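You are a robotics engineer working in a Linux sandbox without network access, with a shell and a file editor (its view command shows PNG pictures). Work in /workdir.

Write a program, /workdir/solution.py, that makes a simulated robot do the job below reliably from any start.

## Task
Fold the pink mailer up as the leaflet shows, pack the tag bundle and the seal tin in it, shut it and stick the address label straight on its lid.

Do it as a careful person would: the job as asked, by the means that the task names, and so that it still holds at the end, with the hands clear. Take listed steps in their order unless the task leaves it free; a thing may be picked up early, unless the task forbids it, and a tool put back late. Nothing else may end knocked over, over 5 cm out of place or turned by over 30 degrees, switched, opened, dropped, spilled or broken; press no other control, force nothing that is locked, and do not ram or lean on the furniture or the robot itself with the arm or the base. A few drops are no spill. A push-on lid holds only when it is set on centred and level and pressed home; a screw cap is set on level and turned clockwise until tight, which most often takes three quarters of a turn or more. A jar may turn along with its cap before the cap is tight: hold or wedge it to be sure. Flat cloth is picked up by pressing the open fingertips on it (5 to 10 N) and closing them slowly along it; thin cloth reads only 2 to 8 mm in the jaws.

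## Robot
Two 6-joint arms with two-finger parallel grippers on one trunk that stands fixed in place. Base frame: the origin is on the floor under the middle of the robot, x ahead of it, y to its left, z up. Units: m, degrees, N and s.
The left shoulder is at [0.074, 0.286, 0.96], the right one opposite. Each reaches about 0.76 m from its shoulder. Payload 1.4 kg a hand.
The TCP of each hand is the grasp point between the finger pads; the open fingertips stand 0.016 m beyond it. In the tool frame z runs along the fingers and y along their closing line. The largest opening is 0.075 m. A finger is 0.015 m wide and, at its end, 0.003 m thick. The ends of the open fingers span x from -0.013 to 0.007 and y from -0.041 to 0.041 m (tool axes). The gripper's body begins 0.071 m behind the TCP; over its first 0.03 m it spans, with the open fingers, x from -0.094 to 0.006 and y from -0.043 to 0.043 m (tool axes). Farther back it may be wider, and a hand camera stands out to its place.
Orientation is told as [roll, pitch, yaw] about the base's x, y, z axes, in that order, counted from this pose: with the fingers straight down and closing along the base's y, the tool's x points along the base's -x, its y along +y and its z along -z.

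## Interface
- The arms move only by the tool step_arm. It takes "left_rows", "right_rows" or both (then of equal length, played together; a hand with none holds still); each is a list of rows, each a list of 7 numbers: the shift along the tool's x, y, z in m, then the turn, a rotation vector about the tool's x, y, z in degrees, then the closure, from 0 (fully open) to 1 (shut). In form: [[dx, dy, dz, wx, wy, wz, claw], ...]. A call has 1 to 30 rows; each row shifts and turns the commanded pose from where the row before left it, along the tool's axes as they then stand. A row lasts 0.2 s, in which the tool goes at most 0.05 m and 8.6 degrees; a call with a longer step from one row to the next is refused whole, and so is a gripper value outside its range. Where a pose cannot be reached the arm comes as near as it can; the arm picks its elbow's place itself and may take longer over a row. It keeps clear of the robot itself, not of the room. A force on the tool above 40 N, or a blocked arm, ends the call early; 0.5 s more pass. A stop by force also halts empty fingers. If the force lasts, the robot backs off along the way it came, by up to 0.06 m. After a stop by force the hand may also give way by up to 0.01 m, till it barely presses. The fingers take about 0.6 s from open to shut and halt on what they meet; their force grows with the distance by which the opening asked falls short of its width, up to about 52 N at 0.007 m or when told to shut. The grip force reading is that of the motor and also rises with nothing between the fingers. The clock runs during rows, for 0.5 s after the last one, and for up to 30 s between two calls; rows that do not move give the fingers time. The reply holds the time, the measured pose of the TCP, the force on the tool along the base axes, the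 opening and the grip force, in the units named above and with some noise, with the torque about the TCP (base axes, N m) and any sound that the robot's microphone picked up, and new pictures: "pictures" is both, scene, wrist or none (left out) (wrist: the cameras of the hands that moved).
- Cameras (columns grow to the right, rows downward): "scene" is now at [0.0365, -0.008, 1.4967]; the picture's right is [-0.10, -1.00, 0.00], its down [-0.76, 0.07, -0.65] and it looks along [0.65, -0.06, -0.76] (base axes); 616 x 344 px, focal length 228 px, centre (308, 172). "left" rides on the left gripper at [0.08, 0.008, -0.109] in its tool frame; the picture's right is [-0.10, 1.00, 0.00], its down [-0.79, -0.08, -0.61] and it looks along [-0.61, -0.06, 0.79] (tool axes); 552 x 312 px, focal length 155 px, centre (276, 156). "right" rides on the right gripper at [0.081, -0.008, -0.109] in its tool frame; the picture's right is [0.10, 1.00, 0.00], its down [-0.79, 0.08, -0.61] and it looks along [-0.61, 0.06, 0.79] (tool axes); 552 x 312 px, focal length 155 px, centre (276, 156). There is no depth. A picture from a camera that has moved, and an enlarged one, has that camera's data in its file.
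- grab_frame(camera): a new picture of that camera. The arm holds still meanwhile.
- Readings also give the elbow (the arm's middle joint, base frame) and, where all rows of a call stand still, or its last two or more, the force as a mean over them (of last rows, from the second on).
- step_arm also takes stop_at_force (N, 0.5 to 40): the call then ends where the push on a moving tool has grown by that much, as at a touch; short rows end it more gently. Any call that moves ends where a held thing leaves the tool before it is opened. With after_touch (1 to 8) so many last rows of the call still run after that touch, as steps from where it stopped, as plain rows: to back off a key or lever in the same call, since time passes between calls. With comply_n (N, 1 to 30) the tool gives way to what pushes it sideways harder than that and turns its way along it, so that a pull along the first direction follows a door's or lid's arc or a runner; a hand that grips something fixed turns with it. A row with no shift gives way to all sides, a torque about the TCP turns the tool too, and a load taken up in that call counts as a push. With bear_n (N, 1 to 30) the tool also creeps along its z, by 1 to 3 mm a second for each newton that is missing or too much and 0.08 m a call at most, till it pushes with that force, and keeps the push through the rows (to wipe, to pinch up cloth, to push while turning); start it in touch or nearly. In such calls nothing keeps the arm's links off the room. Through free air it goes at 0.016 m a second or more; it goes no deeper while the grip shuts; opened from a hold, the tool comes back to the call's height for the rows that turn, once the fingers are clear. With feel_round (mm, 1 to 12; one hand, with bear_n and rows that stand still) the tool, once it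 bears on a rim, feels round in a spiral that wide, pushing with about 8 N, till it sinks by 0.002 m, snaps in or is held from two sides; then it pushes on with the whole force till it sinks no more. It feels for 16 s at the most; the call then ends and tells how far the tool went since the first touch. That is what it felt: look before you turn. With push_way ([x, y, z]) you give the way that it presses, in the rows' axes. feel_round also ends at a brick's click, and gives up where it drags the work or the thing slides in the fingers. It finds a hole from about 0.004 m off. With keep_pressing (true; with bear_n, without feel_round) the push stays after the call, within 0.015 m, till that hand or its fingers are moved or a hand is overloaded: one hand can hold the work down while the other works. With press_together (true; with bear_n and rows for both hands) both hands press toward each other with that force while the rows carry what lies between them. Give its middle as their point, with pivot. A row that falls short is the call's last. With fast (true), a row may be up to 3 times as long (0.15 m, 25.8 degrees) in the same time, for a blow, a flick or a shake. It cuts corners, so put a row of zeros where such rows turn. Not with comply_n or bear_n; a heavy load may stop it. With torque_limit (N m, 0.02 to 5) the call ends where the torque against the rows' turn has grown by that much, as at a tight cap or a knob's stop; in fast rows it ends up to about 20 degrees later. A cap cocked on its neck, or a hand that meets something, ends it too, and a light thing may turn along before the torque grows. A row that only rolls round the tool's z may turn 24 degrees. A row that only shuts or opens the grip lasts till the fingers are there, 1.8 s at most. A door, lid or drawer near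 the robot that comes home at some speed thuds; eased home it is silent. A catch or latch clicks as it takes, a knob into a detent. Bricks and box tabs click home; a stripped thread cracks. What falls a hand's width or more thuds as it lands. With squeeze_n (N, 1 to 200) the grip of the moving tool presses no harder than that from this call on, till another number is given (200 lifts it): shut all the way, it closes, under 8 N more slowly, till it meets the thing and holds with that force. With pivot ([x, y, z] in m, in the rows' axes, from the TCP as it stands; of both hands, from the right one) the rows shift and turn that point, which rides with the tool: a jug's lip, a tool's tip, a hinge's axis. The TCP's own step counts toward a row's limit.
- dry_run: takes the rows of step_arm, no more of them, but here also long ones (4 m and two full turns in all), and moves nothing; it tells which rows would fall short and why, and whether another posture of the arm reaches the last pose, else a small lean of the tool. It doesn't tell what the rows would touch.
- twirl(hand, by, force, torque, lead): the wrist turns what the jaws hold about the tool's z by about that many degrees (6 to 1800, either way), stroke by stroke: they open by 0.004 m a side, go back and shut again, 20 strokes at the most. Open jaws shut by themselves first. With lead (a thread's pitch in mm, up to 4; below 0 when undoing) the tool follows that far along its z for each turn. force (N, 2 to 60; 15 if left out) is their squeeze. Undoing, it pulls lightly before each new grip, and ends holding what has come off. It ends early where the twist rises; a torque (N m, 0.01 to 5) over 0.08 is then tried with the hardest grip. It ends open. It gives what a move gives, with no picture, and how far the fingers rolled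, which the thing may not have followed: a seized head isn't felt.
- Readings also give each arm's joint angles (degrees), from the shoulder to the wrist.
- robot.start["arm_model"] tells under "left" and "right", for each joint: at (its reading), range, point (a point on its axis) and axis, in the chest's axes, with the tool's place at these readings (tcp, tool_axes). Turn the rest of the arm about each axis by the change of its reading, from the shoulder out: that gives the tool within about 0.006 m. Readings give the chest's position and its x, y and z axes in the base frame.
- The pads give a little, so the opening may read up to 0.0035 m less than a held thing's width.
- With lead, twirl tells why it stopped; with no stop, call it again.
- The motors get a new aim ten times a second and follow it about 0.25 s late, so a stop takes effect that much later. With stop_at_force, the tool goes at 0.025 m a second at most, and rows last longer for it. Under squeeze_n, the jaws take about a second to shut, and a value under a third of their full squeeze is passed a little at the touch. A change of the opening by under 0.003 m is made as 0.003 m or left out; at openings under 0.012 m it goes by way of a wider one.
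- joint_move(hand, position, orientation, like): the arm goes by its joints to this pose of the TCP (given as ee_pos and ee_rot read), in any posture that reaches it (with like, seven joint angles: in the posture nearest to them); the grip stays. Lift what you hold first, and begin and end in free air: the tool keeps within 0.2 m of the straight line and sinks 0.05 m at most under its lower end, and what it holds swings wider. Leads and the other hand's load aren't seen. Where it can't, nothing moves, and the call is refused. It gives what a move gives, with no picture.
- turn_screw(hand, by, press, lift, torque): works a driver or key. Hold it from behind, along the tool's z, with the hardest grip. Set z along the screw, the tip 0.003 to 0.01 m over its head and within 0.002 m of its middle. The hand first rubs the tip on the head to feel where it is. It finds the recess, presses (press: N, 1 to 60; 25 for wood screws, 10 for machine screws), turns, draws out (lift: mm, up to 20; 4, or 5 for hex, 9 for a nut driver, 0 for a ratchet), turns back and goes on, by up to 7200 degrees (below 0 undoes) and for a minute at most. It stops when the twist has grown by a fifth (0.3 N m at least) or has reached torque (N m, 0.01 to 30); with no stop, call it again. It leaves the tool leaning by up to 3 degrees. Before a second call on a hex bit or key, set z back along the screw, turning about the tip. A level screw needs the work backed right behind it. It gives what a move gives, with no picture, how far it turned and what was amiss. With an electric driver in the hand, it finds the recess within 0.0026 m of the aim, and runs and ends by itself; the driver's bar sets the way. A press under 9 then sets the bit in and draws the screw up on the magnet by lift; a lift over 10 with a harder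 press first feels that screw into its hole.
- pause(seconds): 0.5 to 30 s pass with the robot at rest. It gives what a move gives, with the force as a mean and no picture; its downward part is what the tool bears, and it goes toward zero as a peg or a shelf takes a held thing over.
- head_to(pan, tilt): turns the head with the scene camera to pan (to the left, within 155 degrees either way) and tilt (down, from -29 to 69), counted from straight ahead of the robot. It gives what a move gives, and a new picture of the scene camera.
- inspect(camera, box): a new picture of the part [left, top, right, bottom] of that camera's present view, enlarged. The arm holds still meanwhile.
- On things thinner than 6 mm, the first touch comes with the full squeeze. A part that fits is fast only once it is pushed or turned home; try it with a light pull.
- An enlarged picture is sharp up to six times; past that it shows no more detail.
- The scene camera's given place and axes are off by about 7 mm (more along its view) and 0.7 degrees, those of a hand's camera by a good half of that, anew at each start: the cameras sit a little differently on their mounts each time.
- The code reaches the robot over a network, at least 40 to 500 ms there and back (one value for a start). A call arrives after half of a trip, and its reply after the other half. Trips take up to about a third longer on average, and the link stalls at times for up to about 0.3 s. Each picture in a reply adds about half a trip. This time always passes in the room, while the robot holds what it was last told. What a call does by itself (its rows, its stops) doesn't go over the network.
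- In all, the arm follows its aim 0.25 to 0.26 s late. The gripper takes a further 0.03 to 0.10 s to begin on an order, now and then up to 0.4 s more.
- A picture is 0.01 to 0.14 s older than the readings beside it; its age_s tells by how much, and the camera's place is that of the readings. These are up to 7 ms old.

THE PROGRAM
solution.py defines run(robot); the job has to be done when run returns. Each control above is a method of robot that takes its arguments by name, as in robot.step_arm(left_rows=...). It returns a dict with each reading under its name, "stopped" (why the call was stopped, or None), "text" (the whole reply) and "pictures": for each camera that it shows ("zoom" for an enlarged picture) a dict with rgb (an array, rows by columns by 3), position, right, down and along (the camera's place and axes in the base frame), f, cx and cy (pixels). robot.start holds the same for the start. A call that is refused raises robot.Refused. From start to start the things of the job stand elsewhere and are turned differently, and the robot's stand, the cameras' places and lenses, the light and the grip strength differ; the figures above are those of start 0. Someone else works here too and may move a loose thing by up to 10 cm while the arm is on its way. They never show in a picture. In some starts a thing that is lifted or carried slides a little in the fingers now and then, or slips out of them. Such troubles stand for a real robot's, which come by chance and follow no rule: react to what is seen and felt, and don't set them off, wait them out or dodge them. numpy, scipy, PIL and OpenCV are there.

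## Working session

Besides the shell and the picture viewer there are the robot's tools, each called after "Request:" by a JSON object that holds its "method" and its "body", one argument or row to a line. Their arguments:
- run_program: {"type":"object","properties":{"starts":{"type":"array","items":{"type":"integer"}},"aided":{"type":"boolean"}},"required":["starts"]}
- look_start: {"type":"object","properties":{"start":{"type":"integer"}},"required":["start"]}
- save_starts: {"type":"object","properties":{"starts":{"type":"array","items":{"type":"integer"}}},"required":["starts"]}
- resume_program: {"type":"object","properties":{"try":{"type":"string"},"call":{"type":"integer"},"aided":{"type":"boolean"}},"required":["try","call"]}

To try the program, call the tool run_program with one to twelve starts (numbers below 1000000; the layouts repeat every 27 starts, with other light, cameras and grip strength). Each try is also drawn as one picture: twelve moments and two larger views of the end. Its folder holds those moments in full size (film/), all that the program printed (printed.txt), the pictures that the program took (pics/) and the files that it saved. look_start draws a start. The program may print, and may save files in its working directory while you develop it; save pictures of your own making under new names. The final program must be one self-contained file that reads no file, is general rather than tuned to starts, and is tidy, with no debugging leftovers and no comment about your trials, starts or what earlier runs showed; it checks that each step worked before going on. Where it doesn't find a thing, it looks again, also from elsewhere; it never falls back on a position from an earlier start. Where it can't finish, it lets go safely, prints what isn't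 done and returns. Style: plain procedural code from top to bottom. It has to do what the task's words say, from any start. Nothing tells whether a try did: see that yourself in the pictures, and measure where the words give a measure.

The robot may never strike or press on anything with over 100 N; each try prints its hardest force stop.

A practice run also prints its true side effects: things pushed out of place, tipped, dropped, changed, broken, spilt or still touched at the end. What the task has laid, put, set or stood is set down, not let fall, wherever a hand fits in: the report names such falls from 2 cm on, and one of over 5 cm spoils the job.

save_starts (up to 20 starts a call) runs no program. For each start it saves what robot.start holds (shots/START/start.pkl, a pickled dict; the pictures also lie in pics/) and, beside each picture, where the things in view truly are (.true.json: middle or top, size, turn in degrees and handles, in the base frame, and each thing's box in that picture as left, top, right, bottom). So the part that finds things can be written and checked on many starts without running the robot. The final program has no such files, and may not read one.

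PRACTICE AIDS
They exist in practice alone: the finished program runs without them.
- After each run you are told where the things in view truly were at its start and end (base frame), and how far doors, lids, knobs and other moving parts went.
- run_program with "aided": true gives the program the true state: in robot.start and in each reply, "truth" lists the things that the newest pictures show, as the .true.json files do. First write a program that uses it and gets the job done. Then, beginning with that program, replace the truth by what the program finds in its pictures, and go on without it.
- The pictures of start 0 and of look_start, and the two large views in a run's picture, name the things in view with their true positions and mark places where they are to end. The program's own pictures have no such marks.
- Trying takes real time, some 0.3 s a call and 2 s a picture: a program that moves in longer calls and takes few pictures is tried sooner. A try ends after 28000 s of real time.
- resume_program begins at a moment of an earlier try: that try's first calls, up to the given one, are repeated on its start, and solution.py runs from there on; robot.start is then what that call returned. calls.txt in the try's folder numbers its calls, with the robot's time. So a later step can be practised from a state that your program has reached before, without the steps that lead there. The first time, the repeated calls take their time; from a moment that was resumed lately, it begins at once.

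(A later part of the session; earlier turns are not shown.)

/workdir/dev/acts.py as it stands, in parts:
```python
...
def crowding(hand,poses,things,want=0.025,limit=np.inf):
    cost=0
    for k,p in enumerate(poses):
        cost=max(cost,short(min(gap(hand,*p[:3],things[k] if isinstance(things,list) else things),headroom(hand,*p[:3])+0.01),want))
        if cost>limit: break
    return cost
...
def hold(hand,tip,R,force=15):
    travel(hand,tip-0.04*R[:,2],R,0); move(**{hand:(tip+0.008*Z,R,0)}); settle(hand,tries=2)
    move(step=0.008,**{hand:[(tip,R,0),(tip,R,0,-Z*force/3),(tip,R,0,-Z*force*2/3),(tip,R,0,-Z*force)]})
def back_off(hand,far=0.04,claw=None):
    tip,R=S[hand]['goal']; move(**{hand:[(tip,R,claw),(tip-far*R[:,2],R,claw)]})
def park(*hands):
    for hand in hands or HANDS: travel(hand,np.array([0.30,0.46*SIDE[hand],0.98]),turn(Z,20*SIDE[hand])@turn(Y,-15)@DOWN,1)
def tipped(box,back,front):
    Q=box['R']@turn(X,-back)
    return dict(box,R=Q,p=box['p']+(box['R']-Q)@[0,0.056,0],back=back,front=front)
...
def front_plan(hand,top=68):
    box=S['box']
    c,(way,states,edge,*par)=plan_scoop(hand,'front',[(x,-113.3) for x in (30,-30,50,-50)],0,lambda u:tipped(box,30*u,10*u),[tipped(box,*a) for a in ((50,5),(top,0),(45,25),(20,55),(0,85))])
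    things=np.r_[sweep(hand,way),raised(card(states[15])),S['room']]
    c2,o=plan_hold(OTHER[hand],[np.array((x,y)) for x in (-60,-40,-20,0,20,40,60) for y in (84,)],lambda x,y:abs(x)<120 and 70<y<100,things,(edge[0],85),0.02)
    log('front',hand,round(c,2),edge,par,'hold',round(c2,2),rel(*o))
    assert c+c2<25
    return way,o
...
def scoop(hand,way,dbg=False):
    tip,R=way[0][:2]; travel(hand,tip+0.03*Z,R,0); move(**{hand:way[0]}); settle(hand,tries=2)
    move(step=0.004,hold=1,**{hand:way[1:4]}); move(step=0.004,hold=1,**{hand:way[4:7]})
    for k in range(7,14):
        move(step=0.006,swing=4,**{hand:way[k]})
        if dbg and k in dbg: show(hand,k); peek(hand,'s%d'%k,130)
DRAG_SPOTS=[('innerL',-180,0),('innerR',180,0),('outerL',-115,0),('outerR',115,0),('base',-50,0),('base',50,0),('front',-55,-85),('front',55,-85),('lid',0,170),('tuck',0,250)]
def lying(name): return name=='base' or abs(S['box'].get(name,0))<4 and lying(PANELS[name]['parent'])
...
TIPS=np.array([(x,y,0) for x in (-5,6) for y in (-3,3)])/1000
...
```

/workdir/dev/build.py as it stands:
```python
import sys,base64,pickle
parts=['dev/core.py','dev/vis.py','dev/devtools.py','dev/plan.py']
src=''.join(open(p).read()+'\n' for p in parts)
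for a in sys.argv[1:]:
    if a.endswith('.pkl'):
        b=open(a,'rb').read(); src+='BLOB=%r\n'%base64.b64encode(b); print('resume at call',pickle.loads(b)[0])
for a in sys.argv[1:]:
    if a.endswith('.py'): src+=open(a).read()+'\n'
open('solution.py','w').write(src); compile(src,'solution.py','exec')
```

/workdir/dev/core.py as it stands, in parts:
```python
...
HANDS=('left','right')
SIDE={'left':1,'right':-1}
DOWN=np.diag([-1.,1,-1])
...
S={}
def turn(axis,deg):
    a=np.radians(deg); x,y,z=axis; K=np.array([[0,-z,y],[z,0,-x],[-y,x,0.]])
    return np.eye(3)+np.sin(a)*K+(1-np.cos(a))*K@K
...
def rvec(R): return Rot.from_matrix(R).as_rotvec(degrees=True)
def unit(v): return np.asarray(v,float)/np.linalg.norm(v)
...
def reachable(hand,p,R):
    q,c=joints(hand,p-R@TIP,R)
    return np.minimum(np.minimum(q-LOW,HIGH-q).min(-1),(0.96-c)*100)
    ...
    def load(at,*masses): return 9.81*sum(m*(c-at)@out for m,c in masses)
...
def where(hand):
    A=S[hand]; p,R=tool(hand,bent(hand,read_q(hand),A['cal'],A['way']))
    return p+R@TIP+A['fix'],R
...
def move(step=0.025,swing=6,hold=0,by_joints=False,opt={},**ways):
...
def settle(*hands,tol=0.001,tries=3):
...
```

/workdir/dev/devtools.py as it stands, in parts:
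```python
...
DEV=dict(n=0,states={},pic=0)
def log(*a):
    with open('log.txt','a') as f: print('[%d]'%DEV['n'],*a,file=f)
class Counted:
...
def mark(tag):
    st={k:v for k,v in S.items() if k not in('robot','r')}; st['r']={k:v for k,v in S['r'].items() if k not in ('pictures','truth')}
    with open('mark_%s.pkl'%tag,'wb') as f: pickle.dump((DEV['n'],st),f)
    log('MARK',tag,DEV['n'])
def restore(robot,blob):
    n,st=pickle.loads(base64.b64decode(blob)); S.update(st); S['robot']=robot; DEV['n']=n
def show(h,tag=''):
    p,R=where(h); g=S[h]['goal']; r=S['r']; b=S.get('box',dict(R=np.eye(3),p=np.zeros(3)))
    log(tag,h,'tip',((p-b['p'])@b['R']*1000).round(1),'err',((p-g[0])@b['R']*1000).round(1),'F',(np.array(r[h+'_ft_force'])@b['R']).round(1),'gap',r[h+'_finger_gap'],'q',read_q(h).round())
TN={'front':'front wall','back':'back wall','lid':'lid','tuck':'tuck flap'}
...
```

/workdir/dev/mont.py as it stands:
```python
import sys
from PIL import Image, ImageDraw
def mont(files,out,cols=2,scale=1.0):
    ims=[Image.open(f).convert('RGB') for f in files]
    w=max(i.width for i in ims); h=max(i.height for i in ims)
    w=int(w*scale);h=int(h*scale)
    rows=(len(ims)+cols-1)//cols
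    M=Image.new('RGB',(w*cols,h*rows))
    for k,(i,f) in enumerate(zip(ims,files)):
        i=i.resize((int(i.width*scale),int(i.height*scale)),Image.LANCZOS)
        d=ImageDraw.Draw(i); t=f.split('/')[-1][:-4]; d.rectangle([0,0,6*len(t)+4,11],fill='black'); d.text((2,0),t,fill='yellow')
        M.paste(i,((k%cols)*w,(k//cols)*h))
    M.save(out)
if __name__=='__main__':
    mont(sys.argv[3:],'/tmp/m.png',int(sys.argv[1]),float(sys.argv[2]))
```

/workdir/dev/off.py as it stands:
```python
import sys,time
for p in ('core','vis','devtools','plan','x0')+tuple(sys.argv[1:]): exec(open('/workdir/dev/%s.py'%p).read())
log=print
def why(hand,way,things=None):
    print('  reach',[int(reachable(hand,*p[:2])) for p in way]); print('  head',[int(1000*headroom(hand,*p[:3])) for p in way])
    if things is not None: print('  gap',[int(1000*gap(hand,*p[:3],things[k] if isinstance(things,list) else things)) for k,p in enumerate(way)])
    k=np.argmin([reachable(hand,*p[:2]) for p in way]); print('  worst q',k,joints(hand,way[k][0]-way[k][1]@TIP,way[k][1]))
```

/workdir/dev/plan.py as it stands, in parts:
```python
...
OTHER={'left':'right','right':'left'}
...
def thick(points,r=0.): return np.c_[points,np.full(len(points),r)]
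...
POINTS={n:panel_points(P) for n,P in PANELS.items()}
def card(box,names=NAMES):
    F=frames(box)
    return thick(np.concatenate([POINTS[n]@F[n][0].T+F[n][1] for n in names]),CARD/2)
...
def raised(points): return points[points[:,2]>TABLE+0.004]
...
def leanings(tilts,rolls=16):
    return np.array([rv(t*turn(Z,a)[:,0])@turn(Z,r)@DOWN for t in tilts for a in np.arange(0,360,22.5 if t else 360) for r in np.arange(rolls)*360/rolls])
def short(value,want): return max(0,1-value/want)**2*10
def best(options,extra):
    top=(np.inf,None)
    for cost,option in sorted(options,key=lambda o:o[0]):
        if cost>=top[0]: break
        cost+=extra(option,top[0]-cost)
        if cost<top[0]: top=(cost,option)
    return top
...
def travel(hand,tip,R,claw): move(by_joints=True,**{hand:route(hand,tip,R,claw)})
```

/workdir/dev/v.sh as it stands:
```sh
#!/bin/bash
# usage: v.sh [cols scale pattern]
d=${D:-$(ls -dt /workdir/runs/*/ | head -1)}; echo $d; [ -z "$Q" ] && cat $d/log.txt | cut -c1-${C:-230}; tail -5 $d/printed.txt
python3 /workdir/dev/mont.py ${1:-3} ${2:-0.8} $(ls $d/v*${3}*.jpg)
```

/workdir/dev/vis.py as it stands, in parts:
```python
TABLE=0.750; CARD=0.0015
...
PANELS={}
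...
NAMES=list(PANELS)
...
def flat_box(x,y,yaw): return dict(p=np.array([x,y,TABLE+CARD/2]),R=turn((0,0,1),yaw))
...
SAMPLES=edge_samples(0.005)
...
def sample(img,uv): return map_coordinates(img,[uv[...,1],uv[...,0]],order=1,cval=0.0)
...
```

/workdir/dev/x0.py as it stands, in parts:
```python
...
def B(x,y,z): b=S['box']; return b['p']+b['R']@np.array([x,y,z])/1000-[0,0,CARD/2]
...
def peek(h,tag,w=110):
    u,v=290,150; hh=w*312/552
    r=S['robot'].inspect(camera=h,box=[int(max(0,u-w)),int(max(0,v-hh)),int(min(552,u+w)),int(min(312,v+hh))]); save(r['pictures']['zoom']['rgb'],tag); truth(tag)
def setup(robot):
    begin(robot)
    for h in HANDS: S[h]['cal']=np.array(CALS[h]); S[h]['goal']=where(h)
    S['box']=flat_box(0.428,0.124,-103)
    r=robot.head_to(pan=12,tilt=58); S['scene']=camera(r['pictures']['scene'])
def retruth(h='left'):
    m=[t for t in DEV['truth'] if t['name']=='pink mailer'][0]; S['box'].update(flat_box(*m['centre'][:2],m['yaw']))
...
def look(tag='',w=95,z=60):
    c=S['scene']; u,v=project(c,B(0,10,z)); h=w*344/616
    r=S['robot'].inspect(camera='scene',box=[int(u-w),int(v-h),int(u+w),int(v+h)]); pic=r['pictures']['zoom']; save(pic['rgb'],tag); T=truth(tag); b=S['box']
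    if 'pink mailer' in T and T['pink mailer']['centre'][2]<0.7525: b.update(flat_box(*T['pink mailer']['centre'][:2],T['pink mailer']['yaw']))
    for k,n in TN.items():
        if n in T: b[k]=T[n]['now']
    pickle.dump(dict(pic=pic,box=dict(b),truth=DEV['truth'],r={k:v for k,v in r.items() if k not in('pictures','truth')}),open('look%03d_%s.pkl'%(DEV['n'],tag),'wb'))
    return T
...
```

```bash
cd /workdir; C=170 dev/v.sh 4 0.65
```

```text
/workdir/runs/025_start0/
[14] drag right -0.2 (array([180.,  -0.,   3.]), 'lean', array([-0.16, -0.3 ,  0.94]), 'x', array([0.75, 0.58, 0.32]))
[14] drag left 0.0 (array([-180.,    0.,    1.]), 'lean', array([0., 0., 1.]), 'x', array([-0.1 , -0.99,  0.  ]))
[21] dragged left tip [-132.5 -137.1   -0.8] err [ 0.5 29.6 -1.6] F [-1.9  8.3  6.3] gap 0.0 q [-11.  21.  44.  19.   1. -12.]
[21] dragged right tip [170.8  24.5  -0.4] err [  5.4 -10.1  -3.1] F [ 6.3 -7.3  9.5] gap 0.0 q [ 40.  61. -24.  47. -15. -97.]
[25]    T dragged 461 136 751 -76 t0 | 
[25] drag right -0.1 (array([180.,  -0.,   3.]), 'lean', array([-0.2 , -0.27,  0.94]), 'x', array([0.82, 0.47, 0.32]))
[25] drag left 0.0 (array([-180.,   -0.,    1.]), 'lean', array([0., 0., 1.]), 'x', array([-0.24, -0.97,  0.  ]))
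[32] dragged left tip [-149.1 -127.1   -0.9] err [ 2.3 17.3 -1.6] F [-2.1  7.3  5. ] gap 0.0 q [-11.  21.  45.  21.   1. -13.]
[32] dragged right tip [174.8   3.7  -0.3] err [ 2.6 -9.7 -3. ] F [ 4.9 -5.   9.4] gap 0.0 q [ 40.  62. -24.  47. -15. -97.]
[36]    T dragged 444 133 751 -69 t0 | 
[36] drag right -0.1 (array([180.,  -0.,   3.]), 'lean', array([-0.24, -0.25,  0.94]), 'x', array([0.88, 0.37, 0.32]))
[36] drag left 0.0 (array([-180.,    0.,    1.]), 'lean', array([0., 0., 1.]), 'x', array([-0.36, -0.93,  0.  ]))
[43] dragged left tip [-163.1  -96.4   -1.3] err [ 1.4 11.5 -2.1] F [-1.1  7.5  5.4] gap 0.0 q [-11.  22.  44.  23.   0. -13.]
[43] dragged right tip [175.2   1.4  -0.5] err [-0.7 -7.8 -3.2] F [ 3.1 -5.9 10.5] gap 0.0 q [ 41.  62. -24.  47. -15. -97.]
[47]    T dragged 434 129 751 -65 t0 | 
[47] MARK a 47
[47] front right 0.2 (50, -113.3) [0, 180] hold 24.07 (array([-60.,  84.,   4.]), 'lean', array([-0.  , -0.5 ,  0.87]), 'x', array([-0.  , -0.87, -0.5 ]))
[52] hold left tip [-61.4  80.5   2. ] err [-1.4 -3.5 -1.7] F [ 0.6 -0.1 11.6] gap 0.0747 q [-15.  35.  22.   9.  19. -39.]
    return play(rows,hold,**opt)
  File "solution.py", line 80, in play
    if r['stopped'] or 'out of reach' in r['text']: raise RuntimeError('stop %s %s'%(r['stopped'],[l for l in r['text'].split('\n') if 'reach' in l]))
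                                                    ^^^^^^^^^^^^^^^^^^^^^^^^^^^^^^^^^^^^^^^^^^^^^^^^^^^^^^^^^^^^^^^^^^^^^^^^^^^^^^^^^^^^^^^^^^^^^^^^^^
RuntimeError: stop None ['right hand out of reach, approached as far as the arm can: row 25 (row 25: the arm would meet the other arm; short by 0.018 m and 3.0 degrees)']
```

View /tmp/m.png

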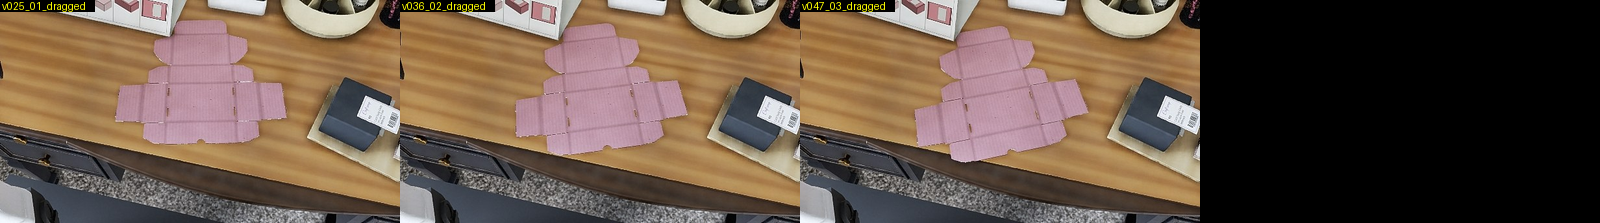

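```bash
cd /workdir; cat > dev/e17.py <<'E'
def run(robot):
    robot=Counted(robot); restore(robot,BLOB); h='left'; k=0; N=5
    for claw,ty,tx in ((1,0,0),(1,12,0),(1,30,0),(1,-12,0),(1,-30,0),(1,0,20),(1,20,20),(0,0,0),(0,20,0),(0,-20,0),(0,0,15)):
        res=''
        for goal in ([0.36,0.2,0],[0.42,0.11,0]):
            p0=S['box']['p'].copy(); R=turn(Z,-20)@turn(X,tx)@turn(Y,ty)@DOWN; tip=B(0,0,1.5)-Z*(TIPS@R[2]).min(); d=unit((np.array(goal)-p0)*[1,1,0])
            if claw==0 and tx: tip=tip-R[:,1]*0.0375*np.sign(-R[2,1])
            if reachable(h,tip,R)<3 or reachable(h,tip+0.09*d,R)<3: continue
            travel(h,tip+0.03*Z,R,claw); move(left=(tip+0.008*Z,R,claw)); settle(h,tries=1)
            move(step=0.008,hold=1,left=[(tip,R,claw,-Z*N*f) for f in (0,0.5,1)]); a=where(h)[0]
            move(step=0.012,hold=2,left=[(tip+0.01*d,R,claw,N*(0.5*d-Z)),(tip+0.09*d,R,claw,N*(0.5*d-Z))]); b=where(h)[0]
            move(left=[(b*[1,1,0]+tip*Z,R,claw,-Z*N),(None,R,claw),(b+0.04*Z,R,claw)]); peek(h,'p',270); retruth(); m=S['box']['p']-p0
            res+=' | finger %.0f card %.0f z %.1f'%(1000*(b-a)@d,1000*m@d,1000*(b[2]-tip[2]))
        log('RES claw',claw,'ty',ty,'tx',tx,res)
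E
python3 dev/build.py dev/x0.py dev/acts.py dev/e17.py runs/022_start0/mark_a.pkl
```

```text
resume at call 14
```

Request:
{"method": "resume_program", "body": {
  "try": "runs/022_start0",
  "call": 14,
  "aided": true
}}

```text
start 0: the program ran to its end; ended at 184 s after 109 calls; force stops 0; side effects: none; picture: runs/026_start0/film.png
truly, at the start (base frame, m): pink mailer middle [0.428, 0.124, 0.751], turned -103.0 degrees; tag bundle middle [0.436, -0.348, 0.768], turned -18.0 degrees; pink mailer inside top [0.432, 0.123, 0.752], turned -103.0 degrees; seal tin middle [0.412, -0.421, 0.767], turned -18.0 degrees; address label middle [0.464, -0.262, 0.834], turned -18.0 degrees; pink mailer right front ear middle [0.322, 0.038, 0.751], turned to -0.0 degrees (shut 90.0, open 0.0); pink mailer front wall middle [0.345, 0.143, 0.751], turned to 0.0 degrees (shut 90.0, open 0.0); pink mailer right outer wall middle [0.401, 0.012, 0.751], turned to -0.0 degrees (shut 90.0, open 0.0); pink mailer right wall top middle [0.394, -0.019, 0.751], turned to 0.0 degrees (shut 90.0, open 0.0); pink mailer right inner wall middle [0.387, -0.049, 0.751], turned to 0.0 degrees (shut 90.0, open 0.0); pink mailer right back ear middle [0.484, -0.001, 0.751], turned to 0.0 degrees (shut 90.0, open 0.0); pink mailer left front ear middle [0.371, 0.248, 0.751], turned to -0.0 degrees (shut 90.0, open 0.0); pink mailer back wall middle [0.511, 0.104, 0.751], turned to -0.0 degrees (shut 90.0, open 0.0); pink mailer left outer wall middle [0.454, 0.236, 0.751], turned to -0.0 degrees (shut 90.0, open 0.0); pink mailer left wall top middle [0.461, 0.266, 0.751], turned to 0.0 degrees (shut 90.0, open 0.0); label feeder middle [0.476, -0.223, 0.796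], turned -18.0 degrees
truly, at the end (base frame, m): pink mailer middle [0.439, 0.078, 0.751], turned -99.0 degrees; tag bundle middle [0.436, -0.348, 0.768], turned -18.0 degrees; pink mailer inside top [0.443, 0.077, 0.752], turned -99.0 degrees; seal tin middle [0.412, -0.421, 0.767], turned -18.0 degrees; address label middle [0.464, -0.262, 0.834], turned -18.0 degrees; pink mailer back wall middle [0.523, 0.064, 0.751], turned to 0.0 degrees (shut 90.0, open 0.0); pink mailer left outer wall middle [0.458, 0.192, 0.751], turned to 0.0 degrees (shut 90.0, open 0.0); pink mailer front wall middle [0.356, 0.092, 0.751], turned to 0.0 degrees (shut 90.0, open 0.0); pink mailer left back ear middle [0.539, 0.171, 0.751], turned to 0.1 degrees (shut 90.0, open 0.0); pink mailer left wall top middle [0.463, 0.222, 0.751], turned to -0.0 degrees (shut 90.0, open 0.0); pink mailer left front ear middle [0.374, 0.198, 0.751], turned to 0.0 degrees (shut 90.0, open 0.0); pink mailer right outer wall middle [0.42, -0.035, 0.751], turned to 0.0 degrees (shut 90.0, open 0.0); pink mailer right back ear middle [0.504, -0.042, 0.751], turned to 0.1 degrees (shut 90.0, open 0.0); pink mailer lid middle [0.606, 0.051, 0.751], turned to -0.0 degrees (shut 90.0, open 0.0); pink mailer left inner wall middle [0.468, 0.253, 0.751], turned to 0.0 degrees (shut 90.0, open 0.0); pink mailer right front ear middle [0.339, -0.015, 0.751], turned to 0.1 degrees (shut 90.0, open 0.0)
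truly, parts that move: pink mailer right front ear turns from 90 (shut) to 0 (open) degrees: -0 at the start, -0 to 0.1 on the way, 0.1 at the end; pink mailer front wall turns from 90 (shut) to 0 (open) degrees: 0 at the start, 0 to 0.1 on the way, 0 at the end; pink mailer right outer wall turns from 90 (shut) to 0 (open) degrees: -0 at the start, -0 to -0 on the way, 0 at the end; pink mailer right wall top turns from 90 (shut) to 0 (open) degrees: 0 at the start, 0 to 0 on the way, 0 at the end; pink mailer right inner wall turns from 90 (shut) to 0 (open) degrees: 0 at the start, 0 to 0 on the way, 0 at the end; pink mailer right back ear turns from 90 (shut) to 0 (open) degrees: 0 at the start, 0 to 0.1 on the way, 0.1 at the end; pink mailer left front ear turns from 90 (shut) to 0 (open) degrees: -0 at the start, -0 to 0.1 on the way, 0 at the end; pink mailer back wall turns from 90 (shut) to 0 (open) degrees: -0 at the start, -0 to -0 on the way, 0 at the end
```

```bash
cd /workdir; grep RES $(ls -dt runs/*/ | head -1)/log.txt
```

```text
[28] RES claw 1 ty 0 tx 0  | finger 90 card 66 z -0.2 | finger 90 card 63 z -0.6
[42] RES claw 1 ty 12 tx 0  | finger 90 card 67 z -0.1 | finger 93 card 61 z -0.9
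[42] RES claw 1 ty 30 tx 0 
[56] RES claw 1 ty -12 tx 0  | finger 87 card 57 z 0.1 | finger 86 card 70 z -0.4
[70] RES claw 1 ty -30 tx 0  | finger 87 card 54 z -0.1 | finger 93 card 67 z 0.1
[84] RES claw 1 ty 0 tx 20  | finger 93 card 76 z -0.8 | finger 93 card 79 z -1.6
[84] RES claw 1 ty 20 tx 20 
[97] RES claw 0 ty 0 tx 0  | finger 90 card 56 z -0.4 | finger 93 card 57 z -0.5
[97] RES claw 0 ty 20 tx 0 
[110] RES claw 0 ty -20 tx 0  | finger 86 card 48 z -0.0 | finger 92 card 52 z 0.0
[123] RES claw 0 ty 0 tx 15  | finger 88 card 61 z -1.0 | finger 91 card 75 z -2.1
```

```bash
cd /workdir; python3 - <<'E'
s=open('dev/acts.py').read()
a=s.index('DRAG_SPOTS'); b=s.index('WEDGE=')
s=s[:a]+'''def lying(name): return name=='base' or abs(S['box'].get(name,0))<6 and lying(PANELS[name]['parent'])
def cplx(P): return P[...,0]+1j*P[...,1]
def space(z): return sample(S['free'],np.stack([(z.imag+0.7)/0.005,z.real/0.005],-1))
def shoves():
    flat=[n for n in NAMES if lying(n)]; k,P,_,O=SAMPLES; P,O=cplx(P),cplx(O); solid=cplx(np.concatenate([POINTS[n] for n in flat]))
    edge=np.isin(k,[NAMES.index(n) for n in flat])&(np.abs((P+0.016*O)[:,None]-solid).min(1)>0.0148); P,O=P[edge][1::3],O[edge][1::3]
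    centre=solid.mean(); radius=np.abs(solid-centre).mean()
    P,O,slant,length=[a.ravel() for a in np.broadcast_arrays(P[:,None,None],O[:,None,None],np.radians([-16,0,16])[:,None],np.array([0.012,0.025,0.045,0.07,0.1]))]
    force=-O*np.exp(1j*slant); spin=(np.conj(P-centre)*force).imag/radius**2+1e-6; pole=centre+1j*force/spin
    return P,O,pole,np.sign(spin)*length/np.abs(P-pole)
def misplaced(z,yaw,goal,rim):
    tight=np.maximum(0,0.03-space(z[...,None]+np.exp(1j*yaw)[...,None]*rim)).max(-1)
    return np.hypot(np.abs(z-goal[0])/0.015,((yaw-goal[1]+np.pi)%(2*np.pi)-np.pi)/0.08)+tight*400,tight
def nudge(x,y,yaw):
    box=S['box']; z=cplx(box['p']); a=np.radians(rvec(box['R'])[2]); e=np.exp(1j*a); goal=(x+1j*y,np.radians(yaw)); P,O,pole,angle=shoves(); rim=np.unique(P)[::2]
    shift=pole*(1-np.exp(1j*angle)); now,tight=misplaced(z,a,goal,rim); z1,a1=z+e*shift,a+angle; after,tight1=misplaced(z1,a1,goal,rim)
    first=np.argsort(after+1000*np.maximum(0,tight1-max(tight,0.012)))[:150]; z2,a2=z1[first,None]+np.exp(1j*a1[first,None])*shift,a1[first,None]+angle
    second=np.argsort(misplaced(z2,a2,goal,rim[:1])[0],1)[:,:40]; later=misplaced(np.take_along_axis(z2,second,1),np.take_along_axis(a2,second,1),goal,rim)[0].min(1)
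    score=np.minimum(after[first],0.75*later+0.25*after[first]+0.3); options=[]; Rs=leanings((0,22,42),6); things=np.r_[raised(card(box)),S['room']]
    for i,cost in zip(first,score):
        if cost>now-0.8: continue
        line=z+e*np.r_[P[i]+0.014*O[i],pole[i]+(P[i]+0.004*O[i]-pole[i])*np.exp(1j*angle[i]*np.linspace(0,1,5))]; line=np.c_[line.real,line.imag,np.full(6,TABLE)]
        if space(cplx(line)).min()<0.012 or (line@S['edge'][:3]).min()<S['edge'][3]: continue
        for hand in HANDS:
            margin=np.min([reachable(hand,p,Rs) for p in (line[0],line[0]+0.05*Z,line[-1])],0)
            options+=[(cost+short(m,15)/3+1-R[2,2]**2,(hand,i,[(p-Z*(TIPS@R[2]).min(),R,1) for p in line])) for m,R in zip(margin,Rs) if m>3]
    cost,option=best(options,lambda o,limit:crowding(o[0],o[2][:1],things,0.02)+crowding(o[0],o[2][-1:],S['room'],0.02))
    if cost>now-0.5: log('placed %.1f'%now); return False
    hand,i,way=option; tip,R,_=way[0]; log('nudge',hand,'now %.1f -> %.1f'%(now,cost),np.round(P[i]*1000),'expect',np.round(z1[i]*1000),np.degrees(a1[i]).round())
    park(OTHER[hand]); travel(hand,tip+0.04*Z,R,1); move(**{hand:(tip+0.006*Z,R,1)}); settle(hand,tries=1)
    move(step=0.012,hold=1,**{hand:[(tip,R,1,-2*Z),(tip,R,1,-3*Z)]+[(*p,2*unit(p[0]-p0[0])-3*Z) for p0,p in zip(way,way[1:])]})
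    tip=way[-1][0]-0.006*unit(way[-1][0]-way[-2][0]); box.update(flat_box(z1[i].real,z1[i].imag,np.degrees(a1[i])))
    move(**{hand:[(tip,R,1,-Z),(tip+0.04*Z,R,1)]}); return True
def place(x,y,yaw):
    for k in range(10):
        if not nudge(x,y,yaw): break
        park(); look('nudged',130)
'''+s[b:]
s=s.replace("    for hand in hands or HANDS: travel(hand,np.array([0.30,0.46*SIDE[hand],0.98]),turn(Z,20*SIDE[hand])@turn(Y,-15)@DOWN,1)","    for hand in hands or HANDS:\n        tip=np.array([0.30,0.46*SIDE[hand],0.98])\n        if np.linalg.norm(S[hand]['goal'][0]-tip)>0.001: travel(hand,tip,turn(Z,20*SIDE[hand])@turn(Y,-15)@DOWN,1)")
s=s.replace("assert c+c2<25","assert c+c2<18")
open('dev/acts.py','w').write(s)
s=open('dev/x0.py').read()
s=s[:s.index('ROOM0=')]+'''def room0():
    from scipy.ndimage import distance_transform_edt
    m=np.ones((200,280),'u1'); px=lambda P:np.array([((y+0.7)/0.005,x/0.005) for x,y in P],'i4')
    cv2.fillPoly(m,[px([(0.71,0.25),(0.6,0.62),(1,0.7),(1,-0.7),(0.8,-0.7),(0.78,0.2)])],0); cv2.fillPoly(m,[px([(0.418,-0.127),(0.58,-0.18),(0.48,-0.483),(0.32,-0.43)])],0)
    S['free']=distance_transform_edt(m)*0.005; S['edge']=np.array([1,0,0,0.26])
    S['room']=np.r_[thick(np.array([(0.476+x,-0.223+y,0.8) for x in (-0.035,0.035) for y in (-0.035,0.035)]),0.045),thick(np.array([(0.73+0.3*(0.25-y)+0.3*(z-0.75),y,z) for y in np.arange(0.25,0.6,0.04) for z in (0.77,0.82,0.87,0.92,0.97)]),0.02)]
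'''
open('dev/x0.py','w').write(s)
E
cat > dev/e16.py <<'E'
def run(robot):
    robot=Counted(robot); setup(robot); room0(); park(); look('start',130)
    place(0.40,0.11,-50); mark('a')
    way,o=front_plan('right'); hold('left',*o); show('left','hold')
    scoop('right',way,(8,9,10,11,13))
    for k in range(14,len(way)):
        move(step=0.012,swing=4,right=way[k]); show('right',k); peek('right','f%d'%k,200)
    back_off('left'); move(right=(None,None,0.7),hold=3); back_off('right',0.05); S['box'].update(front=45,back=30); park(); look('front',110); mark('b')
E
cat > /tmp/t.py <<'E'
exec(open('/workdir/dev/off.py').read()); exec(open('/workdir/dev/acts.py').read())
S.update(pickle.load(open('/workdir/runs/023_start0/mark_a.pkl','rb'))[1]); room0()
move=travel=settle=park=lambda *a,**k:0; look=move
for p in ((0.428,0.124,-103),(0.377,0.166,-164),(0.47,0.25,-24)):
    S['box']=flat_box(*p); t=time.time(); place(0.40,0.11,-50); print(time.time()-t)
E
python3 /tmp/t.py; python3 dev/build.py dev/x0.py dev/acts.py dev/e16.py
```

```text
nudge left now 11.7 -> 4.2 (-156+53j) expect (384+105j) -82.0
nudge right now 7.1 -> 1.3 (156-53j) expect (426+91j) -62.0
nudge left now 3.5 -> 0.6 (127+180j) expect (398+110j) -51.0
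placed 0.2
1.2692523002624512
nudge left now 25.2 -> 17.3 (111+138j) expect (402+133j) -143.0
nudge right now 20.4 -> 12.7 (111+138j) expect (437+111j) -122.0
nudge left now 15.9 -> 8.4 (-156+53j) expect (385+96j) -102.0
nudge left now 11.3 -> 4.3 (111+138j) expect (417+114j) -81.0
nudge left now 6.8 -> 1.5 (-203+51j) expect (391+94j) -61.0
nudge left now 3.6 -> 0.6 (111+138j) expect (399+109j) -52.0
placed 0.5
2.613652229309082
nudge left now 22.7 -> 2.8 (-25+277j) expect (443+171j) -34.0
nudge left now 7.3 -> 0.7 (5+277j) expect (404+118j) -48.0
placed 0.7
0.6747317314147949
```

Request:
{"method": "run_program", "body": {
  "starts": [0],
  "aided": true
}}

```text
start 0: the program ran to its end; ended at 115 s after 64 calls; force stops 0; side effects: none; picture: runs/027_start0/film.png
truly, at the start (base frame, m): pink mailer middle [0.428, 0.124, 0.751], turned -103.0 degrees; tag bundle middle [0.436, -0.348, 0.768], turned -18.0 degrees; pink mailer inside top [0.432, 0.123, 0.752], turned -103.0 degrees; seal tin middle [0.412, -0.421, 0.767], turned -18.0 degrees; address label middle [0.464, -0.262, 0.834], turned -18.0 degrees; pink mailer right front ear middle [0.322, 0.038, 0.751], turned to -0.0 degrees (shut 90.0, open 0.0); pink mailer front wall middle [0.345, 0.143, 0.751], turned to 0.0 degrees (shut 90.0, open 0.0); pink mailer right outer wall middle [0.401, 0.012, 0.751], turned to -0.0 degrees (shut 90.0, open 0.0); pink mailer right wall top middle [0.394, -0.019, 0.751], turned to 0.0 degrees (shut 90.0, open 0.0); pink mailer right inner wall middle [0.387, -0.049, 0.751], turned to 0.0 degrees (shut 90.0, open 0.0); pink mailer right back ear middle [0.484, -0.001, 0.751], turned to 0.0 degrees (shut 90.0, open 0.0); pink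 mailer left front ear middle [0.371, 0.248, 0.751], turned to -0.0 degrees (shut 90.0, open 0.0); pink mailer back wall middle [0.511, 0.104, 0.751], turned to -0.0 degrees (shut 90.0, open 0.0); pink mailer left outer wall middle [0.454, 0.236, 0.751], turned to -0.0 degrees (shut 90.0, open 0.0); pink mailer left wall top middle [0.461, 0.266, 0.751], turned to 0.0 degrees (shut 90.0, open 0.0); label feeder middle [0.476, -0.223, 0.796], turned -18.0 degrees
truly, at the end (base frame, m): pink mailer middle [0.405, 0.102, 0.751], turned -51.0 degrees; tag bundle middle [0.436, -0.348, 0.768], turned -18.0 degrees; pink mailer inside top [0.408, 0.105, 0.752], turned -51.0 degrees; seal tin middle [0.412, -0.421, 0.767], turned -18.0 degrees; address label middle [0.464, -0.262, 0.834], turned -18.0 degrees; pink mailer left inner wall middle [0.294, 0.241, 0.751], turned to -0.0 degrees (shut 90.0, open 0.0); swap goods board middle [0.45, -0.305, 0.754], turned -18.0 degrees; pink mailer left wall top middle [0.313, 0.217, 0.751], turned to -0.0 degrees (shut 90.0, open 0.0); pink mailer left back ear middle [0.402, 0.239, 0.751], turned to 0.0 degrees (shut 90.0, open 0.0); pink mailer left lid wing middle [0.476, 0.286, 0.751], turned to 0.0 degrees (shut 90.0, open 0.0); pink mailer left outer wall middle [0.333, 0.192, 0.751], turned to 0.0 degrees (shut 90.0, open 0.0); label feeder middle [0.476, -0.223, 0.796], turned -18.0 degrees; pink mailer left front ear middle [0.272, 0.135, 0.751], turned to -0.0 degrees (shut 90.0, open 0.0); pink mailer lid middle [0.537, 0.208, 0.751], turned to 0.0 degrees (shut 90.0, open 0.0); pink mailer back wall middle [0.471, 0.155, 0.751], turned to -0.0 degrees (shut 90.0, open 0.0); desk top right drawer middle [0.512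, -0.512, 0.636], slid to 0.0 (shut 0.0, open 0.33)
truly, parts that move: pink mailer right front ear turns from 90 (shut) to 0 (open) degrees: -0 at the start, -0 to -0 on the way, -0 at the end; pink mailer front wall turns from 90 (shut) to 0 (open) degrees: 0 at the start, 0 to 1.1 on the way, 0.8 at the end; pink mailer right outer wall turns from 90 (shut) to 0 (open) degrees: -0 at the start, -0 to 0.1 on the way, 0 at the end; pink mailer right wall top turns from 90 (shut) to 0 (open) degrees: 0 at the start, 0 to 0 on the way, -0 at the end; pink mailer right inner wall turns from 90 (shut) to 0 (open) degrees: 0 at the start, 0 to 0 on the way, -0 at the end; pink mailer right back ear turns from 90 (shut) to 0 (open) degrees: 0 at the start, 0 to 0 on the way, 0 at the end; pink mailer left front ear turns from 90 (shut) to 0 (open) degrees: -0 at the start, -0 to -0 on the way, -0 at the end; pink mailer back wall turns from 90 (shut) to 0 (open) degrees: -0 at the start, -0 to 4.3 on the way, -0 at the end
```

```bash
cd /workdir; C=170 dev/v.sh 4 0.65
```

```text
/workdir/runs/027_start0/
[4]    T start 428 124 751 -103 t0 | 
[4] nudge left now 11.7 -> 4.2 (-156+53j) expect (384+105j) -82.0
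[11]    T nudged 391 103 751 -82 t0 | 
[11] nudge right now 7.5 -> 1.5 (156-53j) expect (433+89j) -62.0
[18]    T nudged 427 95 751 -65 t0 | 
[18] nudge left now 3.9 -> 1.0 (127+195j) expect (404+112j) -53.0
[25]    T nudged 405 102 751 -51 t0 | 
[25] placed 0.7
[25] MARK a 25
[25] front right 0.0 (30, -113.3) [0, 0] hold 1.9 (array([-20.,  84.,   2.]), 'lean', array([0.  , 0.26, 0.97]), 'x', array([-0.  , -0.97,  0.26]))
[30] hold left tip [-20.2  86.1  -0.9] err [-0.2  2.1 -3. ] F [ 2.4  4.  14. ] gap 0.0747 q [ -9.  61. -25.  63. -10. -49.]
[38] 8 right tip [ 32.3 -73.1  14.3] err [ 2.3  2.  -5.2] F [-0.9  0.3 -3.6] gap 0.0751 q [40. 46. -4. 45.  2. 91.]
[39]    T s8 405 103 755 -51 t4 | front 1 back 4
[40] 9 right tip [ 32.8 -51.9  60. ] err [ 2.8 21.5  8.1] F [-0.4  4.8 -0.4] gap 0.0751 q [41. 32. 15. 21.  1. 91.]
[41]    T s9 405 102 751 -51 t0 | front 1
[42] 10 right tip [ 33.4 -68.1  95.6] err [3.4 5.8 4.7] F [-0.   4.1 -2.1] gap 0.0751 q [ 42.  19.  46. -22.  -1.  90.]
[43]    T s10 405 102 751 -51 t0 | front 1
[44] 11 right tip [ 30.5 -59.6  82.2] err [0.5 0.4 1.7] F [-0.2  2.   1.1] gap 0.0751 q [ 42.  24.  47. -31.  -0.  90.]
[45]    T s11 405 102 751 -51 t0 | front 1
[47] 13 right tip [ 29.7 -64.4  82.8] err [-0.3  3.6  4.1] F [-0.3  3.7 -1.5] gap 0.0 q [ 42.  23.  47. -29.   0.  90.]
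[48]    T s13 405 102 751 -51 t0 | front 1
[49] 14 right tip [ 30.8 -36.8 113.8] err [ 0.8 -0.6 -1. ] F [-0.9 -7.4  0.3] gap 0.0 q [41. 23. 20. 13.  1. 90.]
[50]    T f14 405 102 751 -51 t0 | front 1
[51] 15 right tip [ 30.8  -0.2 136.8] err [ 0.8 -1.1  0.2] F [-0.3 -9.6 -1.1] gap 0.0 q [ 40.  37. -14.  46.   2.  90.]
[52]    T f15 405 102 751 -51 t0 | front 1
[53] 16 right tip [ 31.2 -33.7 110.6] err [ 1.2  1.6 -1.8] F [ 0.3  4.2 -0.6] gap 0.0 q [41. 33. -2. 40.  2. 90.]
[54]    T f16 405 102 751 -51 t0 | front 1
[55] 17 right tip [ 32.3 -59.2  72.2] err [ 2.3 -0.8 -0.2] F [0.3 0.7 2. ] gap 0.0 q [41. 35.  3. 38.  2. 90.]
[56]    T f17 405 102 751 -51 t0 | front 1
[57] 18 right tip [ 30.7 -60.1  36.7] err [ 0.7 -1.   1.6] F [ -0.8 -10.4   1.3] gap 0.0 q [40. 46. -9. 49.  2. 90.]
[58]    T f18 405 102 751 -51 t0 | front 1
[64]    T front 405 102 751 -51 t0 | 
[64] MARK b 64
```

View /tmp/m.png

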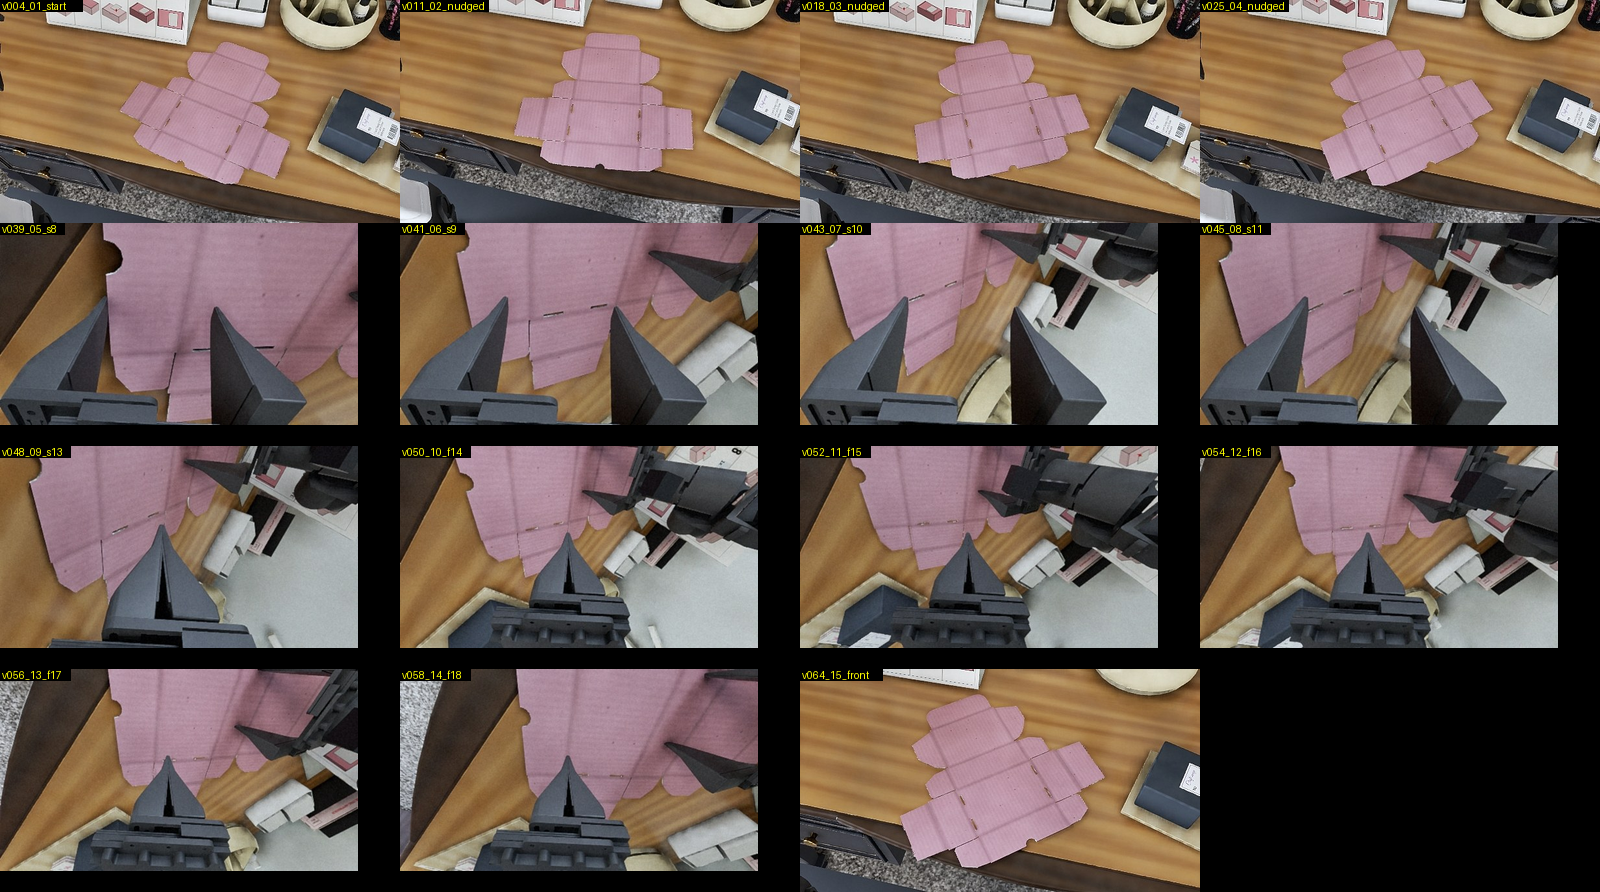

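```bash
cd /workdir; cat > dev/e18.py <<'E'
def trial(h,name,edge,az,L,t0,N,P,prof,step,swing,fast=False):
    box=S['box']; F=box['R']@turn(Z,az); E=B(*edge,0)
    def W(z,t,inw=0,P=0,N=0):
        plane=F@turn(X,t); R=plane@turn(Z,FLIP)@DOWN; sh=L-np.sqrt(L*L-z*z)
        return (E+Z*z/1000+F[:,1]*(inw+sh)/1000+plane[:,1]*0.0375,R,0,F[:,1]*P-Z*N)
    travel(h,*W(30,t0,-4)[:3]); move(**{h:W(8,t0,-4)}); settle(h,tries=1)
    move(step=0.004,hold=1,**{h:[W(0,t0,-4),W(0,t0,-4,0,N/2),W(0,t0,-4,0,N),W(0,t0,-4,0,N),W(0,t0,-2,P/2,N),W(0,t0,0,P,N),W(0,t0,0,P,N)]}); e=(where(h)[0]-W(0,t0)[0])@F*1000
    z,t=prof[-1]
    move(step=step/1000,swing=swing,hold=1,**{h:[W(0,t0,0,P,N/2),W(0,t0,0,P,0)]+[W(z,t,0,P) for z,t in prof]+[W(z,t,8,P/2),W(z,t,14,0)]})
    S['robot'].inspect(camera=h,box=[150,80,430,238]); T={t['name'].replace('pink mailer ',''):t for t in DEV['truth']}
    ang={k:round(T[n]['now']) for k,n in TN.items() if n in T and abs(T[n]['now'])>0.5}; ok=sum(ang.values())>4
    log('RES','OK  ' if ok else 'fail',name,'t0',t0,'N',N,'P',P,prof,step,swing,'| in %.1f z %.1f'%(e[1],e[2]),ang)
    move(step=0.012,**{h:[W(3,t,5),W(3,t,-20),W(30,t,-20)]})
    if 'pink mailer' in T and not ok: retruth()
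    if ang: move(step=0.012,**{h:[W(30,6,15),W(0,6,15,0,5),W(30,6,15)]}); peek(h,'p',270); retruth()
def run(robot):
    global FLIP
    robot=Counted(robot); restore(robot,BLOB); FLIP=0
    way,o=front_plan('right'); hold('left',*o); move(left=(None,None,0,-15*Z-3*S['box']['R'][:,1]))
    for P in (3,6):
        for prof,step,swing in (([(4,10),(5,48)],4,8),([(20,48)],10,8),([(30,10),(45,48)],15,8),([(3,48)],4,8),([(20,48)],2,3)):
            trial('right','front',(30,-113.3),0,169,4,4,P,prof,step,swing)
    for t0,N in ((2,4),(2,9),(8,9),(14,9),(20,6)):
        trial('right','front',(30,-113.3),0,169,t0,N,5,[(12,48)],10,8)
E
python3 dev/build.py dev/x0.py dev/acts.py dev/e18.py runs/027_start0/mark_a.pkl
```

```text
resume at call 25
```

Request:
{"method": "resume_program", "body": {
  "try": "runs/027_start0",
  "call": 25,
  "aided": true
}}

```text
start 0: the program ran to its end; ended at 299 s after 125 calls; force stops 0; side effects: swap box back is still touched; picture: runs/028_start0/film.png
truly, at the start (base frame, m): pink mailer middle [0.428, 0.124, 0.751], turned -103.0 degrees; tag bundle middle [0.436, -0.348, 0.768], turned -18.0 degrees; pink mailer inside top [0.432, 0.123, 0.752], turned -103.0 degrees; seal tin middle [0.412, -0.421, 0.767], turned -18.0 degrees; address label middle [0.464, -0.262, 0.834], turned -18.0 degrees; pink mailer right front ear middle [0.322, 0.038, 0.751], turned to -0.0 degrees (shut 90.0, open 0.0); pink mailer front wall middle [0.345, 0.143, 0.751], turned to 0.0 degrees (shut 90.0, open 0.0); pink mailer right outer wall middle [0.401, 0.012, 0.751], turned to -0.0 degrees (shut 90.0, open 0.0); pink mailer right wall top middle [0.394, -0.019, 0.751], turned to 0.0 degrees (shut 90.0, open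 0.0); pink mailer right inner wall middle [0.387, -0.049, 0.751], turned to 0.0 degrees (shut 90.0, open 0.0); pink mailer right back ear middle [0.484, -0.001, 0.751], turned to 0.0 degrees (shut 90.0, open 0.0); pink mailer left front ear middle [0.371, 0.248, 0.751], turned to -0.0 degrees (shut 90.0, open 0.0); pink mailer back wall middle [0.511, 0.104, 0.751], turned to -0.0 degrees (shut 90.0, open 0.0); pink mailer left outer wall middle [0.454, 0.236, 0.751], turned to -0.0 degrees (shut 90.0, open 0.0); pink mailer left wall top middle [0.461, 0.266, 0.751], turned to 0.0 degrees (shut 90.0, open 0.0); label feeder middle [0.476, -0.223, 0.796], turned -18.0 degrees
truly, at the end (base frame, m): pink mailer middle [0.405, 0.102, 0.751], turned -51.0 degrees; tag bundle middle [0.436, -0.348, 0.768], turned -18.0 degrees; pink mailer inside top [0.408, 0.105, 0.752], turned -51.0 degrees; seal tin middle [0.412, -0.421, 0.767], turned -18.0 degrees; address label middle [0.464, -0.262, 0.834], turned -18.0 degrees; pink mailer back wall middle [0.471, 0.156, 0.751], turned to 0.0 degrees (shut 90.0, open 0.0); pink mailer front wall middle [0.34, 0.048, 0.751], turned to -0.0 degrees (shut 90.0, open 0.0); pink mailer lid middle [0.536, 0.209, 0.751], turned to 0.0 degrees (shut 90.0, open 0.0); pink mailer left back ear middle [0.401, 0.238, 0.751], turned to 0.1 degrees (shut 90.0, open 0.0); pink mailer right front ear middle [0.41, -0.034, 0.751], turned to 1.0 degrees (shut 90.0, open 0.0); pink mailer right outer wall middle [0.478, 0.013, 0.751], turned to 0.0 degrees (shut 90.0, open 0.0); pink mailer left lid wing middle [0.474, 0.287, 0.751], turned to 0.1 degrees (shut 90.0, open 0.0); pink mailer right back ear middle [0.538, 0.072, 0.751], turned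 to 0.0 degrees (shut 90.0, open 0.0); pink mailer left outer wall middle [0.332, 0.191, 0.751], turned to 0.0 degrees (shut 90.0, open 0.0); pink mailer right wall top middle [0.498, -0.011, 0.751], turned to 0.0 degrees (shut 90.0, open 0.0); pink mailer right lid wing middle [0.6, 0.134, 0.751], turned to 0.1 degrees (shut 90.0, open 0.0)
truly, parts that move: pink mailer right front ear turns from 90 (shut) to 0 (open) degrees: -0 at the start, -0 to 1 on the way, 1 at the end; pink mailer front wall turns from 90 (shut) to 0 (open) degrees: 0 at the start, -0.2 to 1.1 on the way, -0 at the end; pink mailer right outer wall turns from 90 (shut) to 0 (open) degrees: -0 at the start, -0 to -0 on the way, 0 at the end; pink mailer right wall top turns from 90 (shut) to 0 (open) degrees: 0 at the start, 0 to 0 on the way, 0 at the end; pink mailer right inner wall turns from 90 (shut) to 0 (open) degrees: 0 at the start, 0 to 0 on the way, 0 at the end; pink mailer right back ear turns from 90 (shut) to 0 (open) degrees: 0 at the start, 0 to 0 on the way, 0 at the end; pink mailer left front ear turns from 90 (shut) to 0 (open) degrees: -0 at the start, -0.1 to -0 on the way, -0 at the end; pink mailer back wall turns from 90 (shut) to 0 (open) degrees: -0 at the start, -0 to 0.4 on the way, 0 at the end
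```

```bash
cd /workdir; grep RES $(ls -dt runs/*/ | head -1)/log.txt
```

```text
[37] RES fail front t0 4 N 4 P 3 [(4, 10), (5, 48)] 4 8 | in -4.2 z -2.4 {}
[44] RES fail front t0 4 N 4 P 3 [(20, 48)] 10 8 | in -2.5 z -2.3 {}
[51] RES fail front t0 4 N 4 P 3 [(30, 10), (45, 48)] 15 8 | in 1.5 z -1.5 {}
[58] RES fail front t0 4 N 4 P 3 [(3, 48)] 4 8 | in -5.3 z -2.9 {}
[66] RES fail front t0 4 N 4 P 3 [(20, 48)] 2 3 | in -3.9 z -3.2 {'front': 1}
[75] RES fail front t0 4 N 4 P 6 [(4, 10), (5, 48)] 4 8 | in 3.3 z -1.8 {}
[81] RES fail front t0 4 N 4 P 6 [(20, 48)] 10 8 | in 3.6 z -1.2 {'front': 1}
[89] RES fail front t0 4 N 4 P 6 [(30, 10), (45, 48)] 15 8 | in 4.0 z -1.5 {}
[96] RES fail front t0 4 N 4 P 6 [(3, 48)] 4 8 | in 3.2 z -1.4 {}
[104] RES fail front t0 4 N 4 P 6 [(20, 48)] 2 3 | in 4.4 z -1.3 {'front': 1}
[113] RES fail front t0 2 N 4 P 5 [(12, 48)] 10 8 | in 2.6 z -1.5 {'front': 1}
[122] RES fail front t0 2 N 9 P 5 [(12, 48)] 10 8 | in -5.1 z -3.1 {}
[129] RES fail front t0 8 N 9 P 5 [(12, 48)] 10 8 | in -5.0 z -3.3 {'front': 1}
[138] RES fail front t0 14 N 9 P 5 [(12, 48)] 10 8 | in -6.6 z -3.3 {'fearR': 1}
[147] RES fail front t0 20 N 6 P 5 [(12, 48)] 10 8 | in -2.5 z -1.5 {'fearR': 1}
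```

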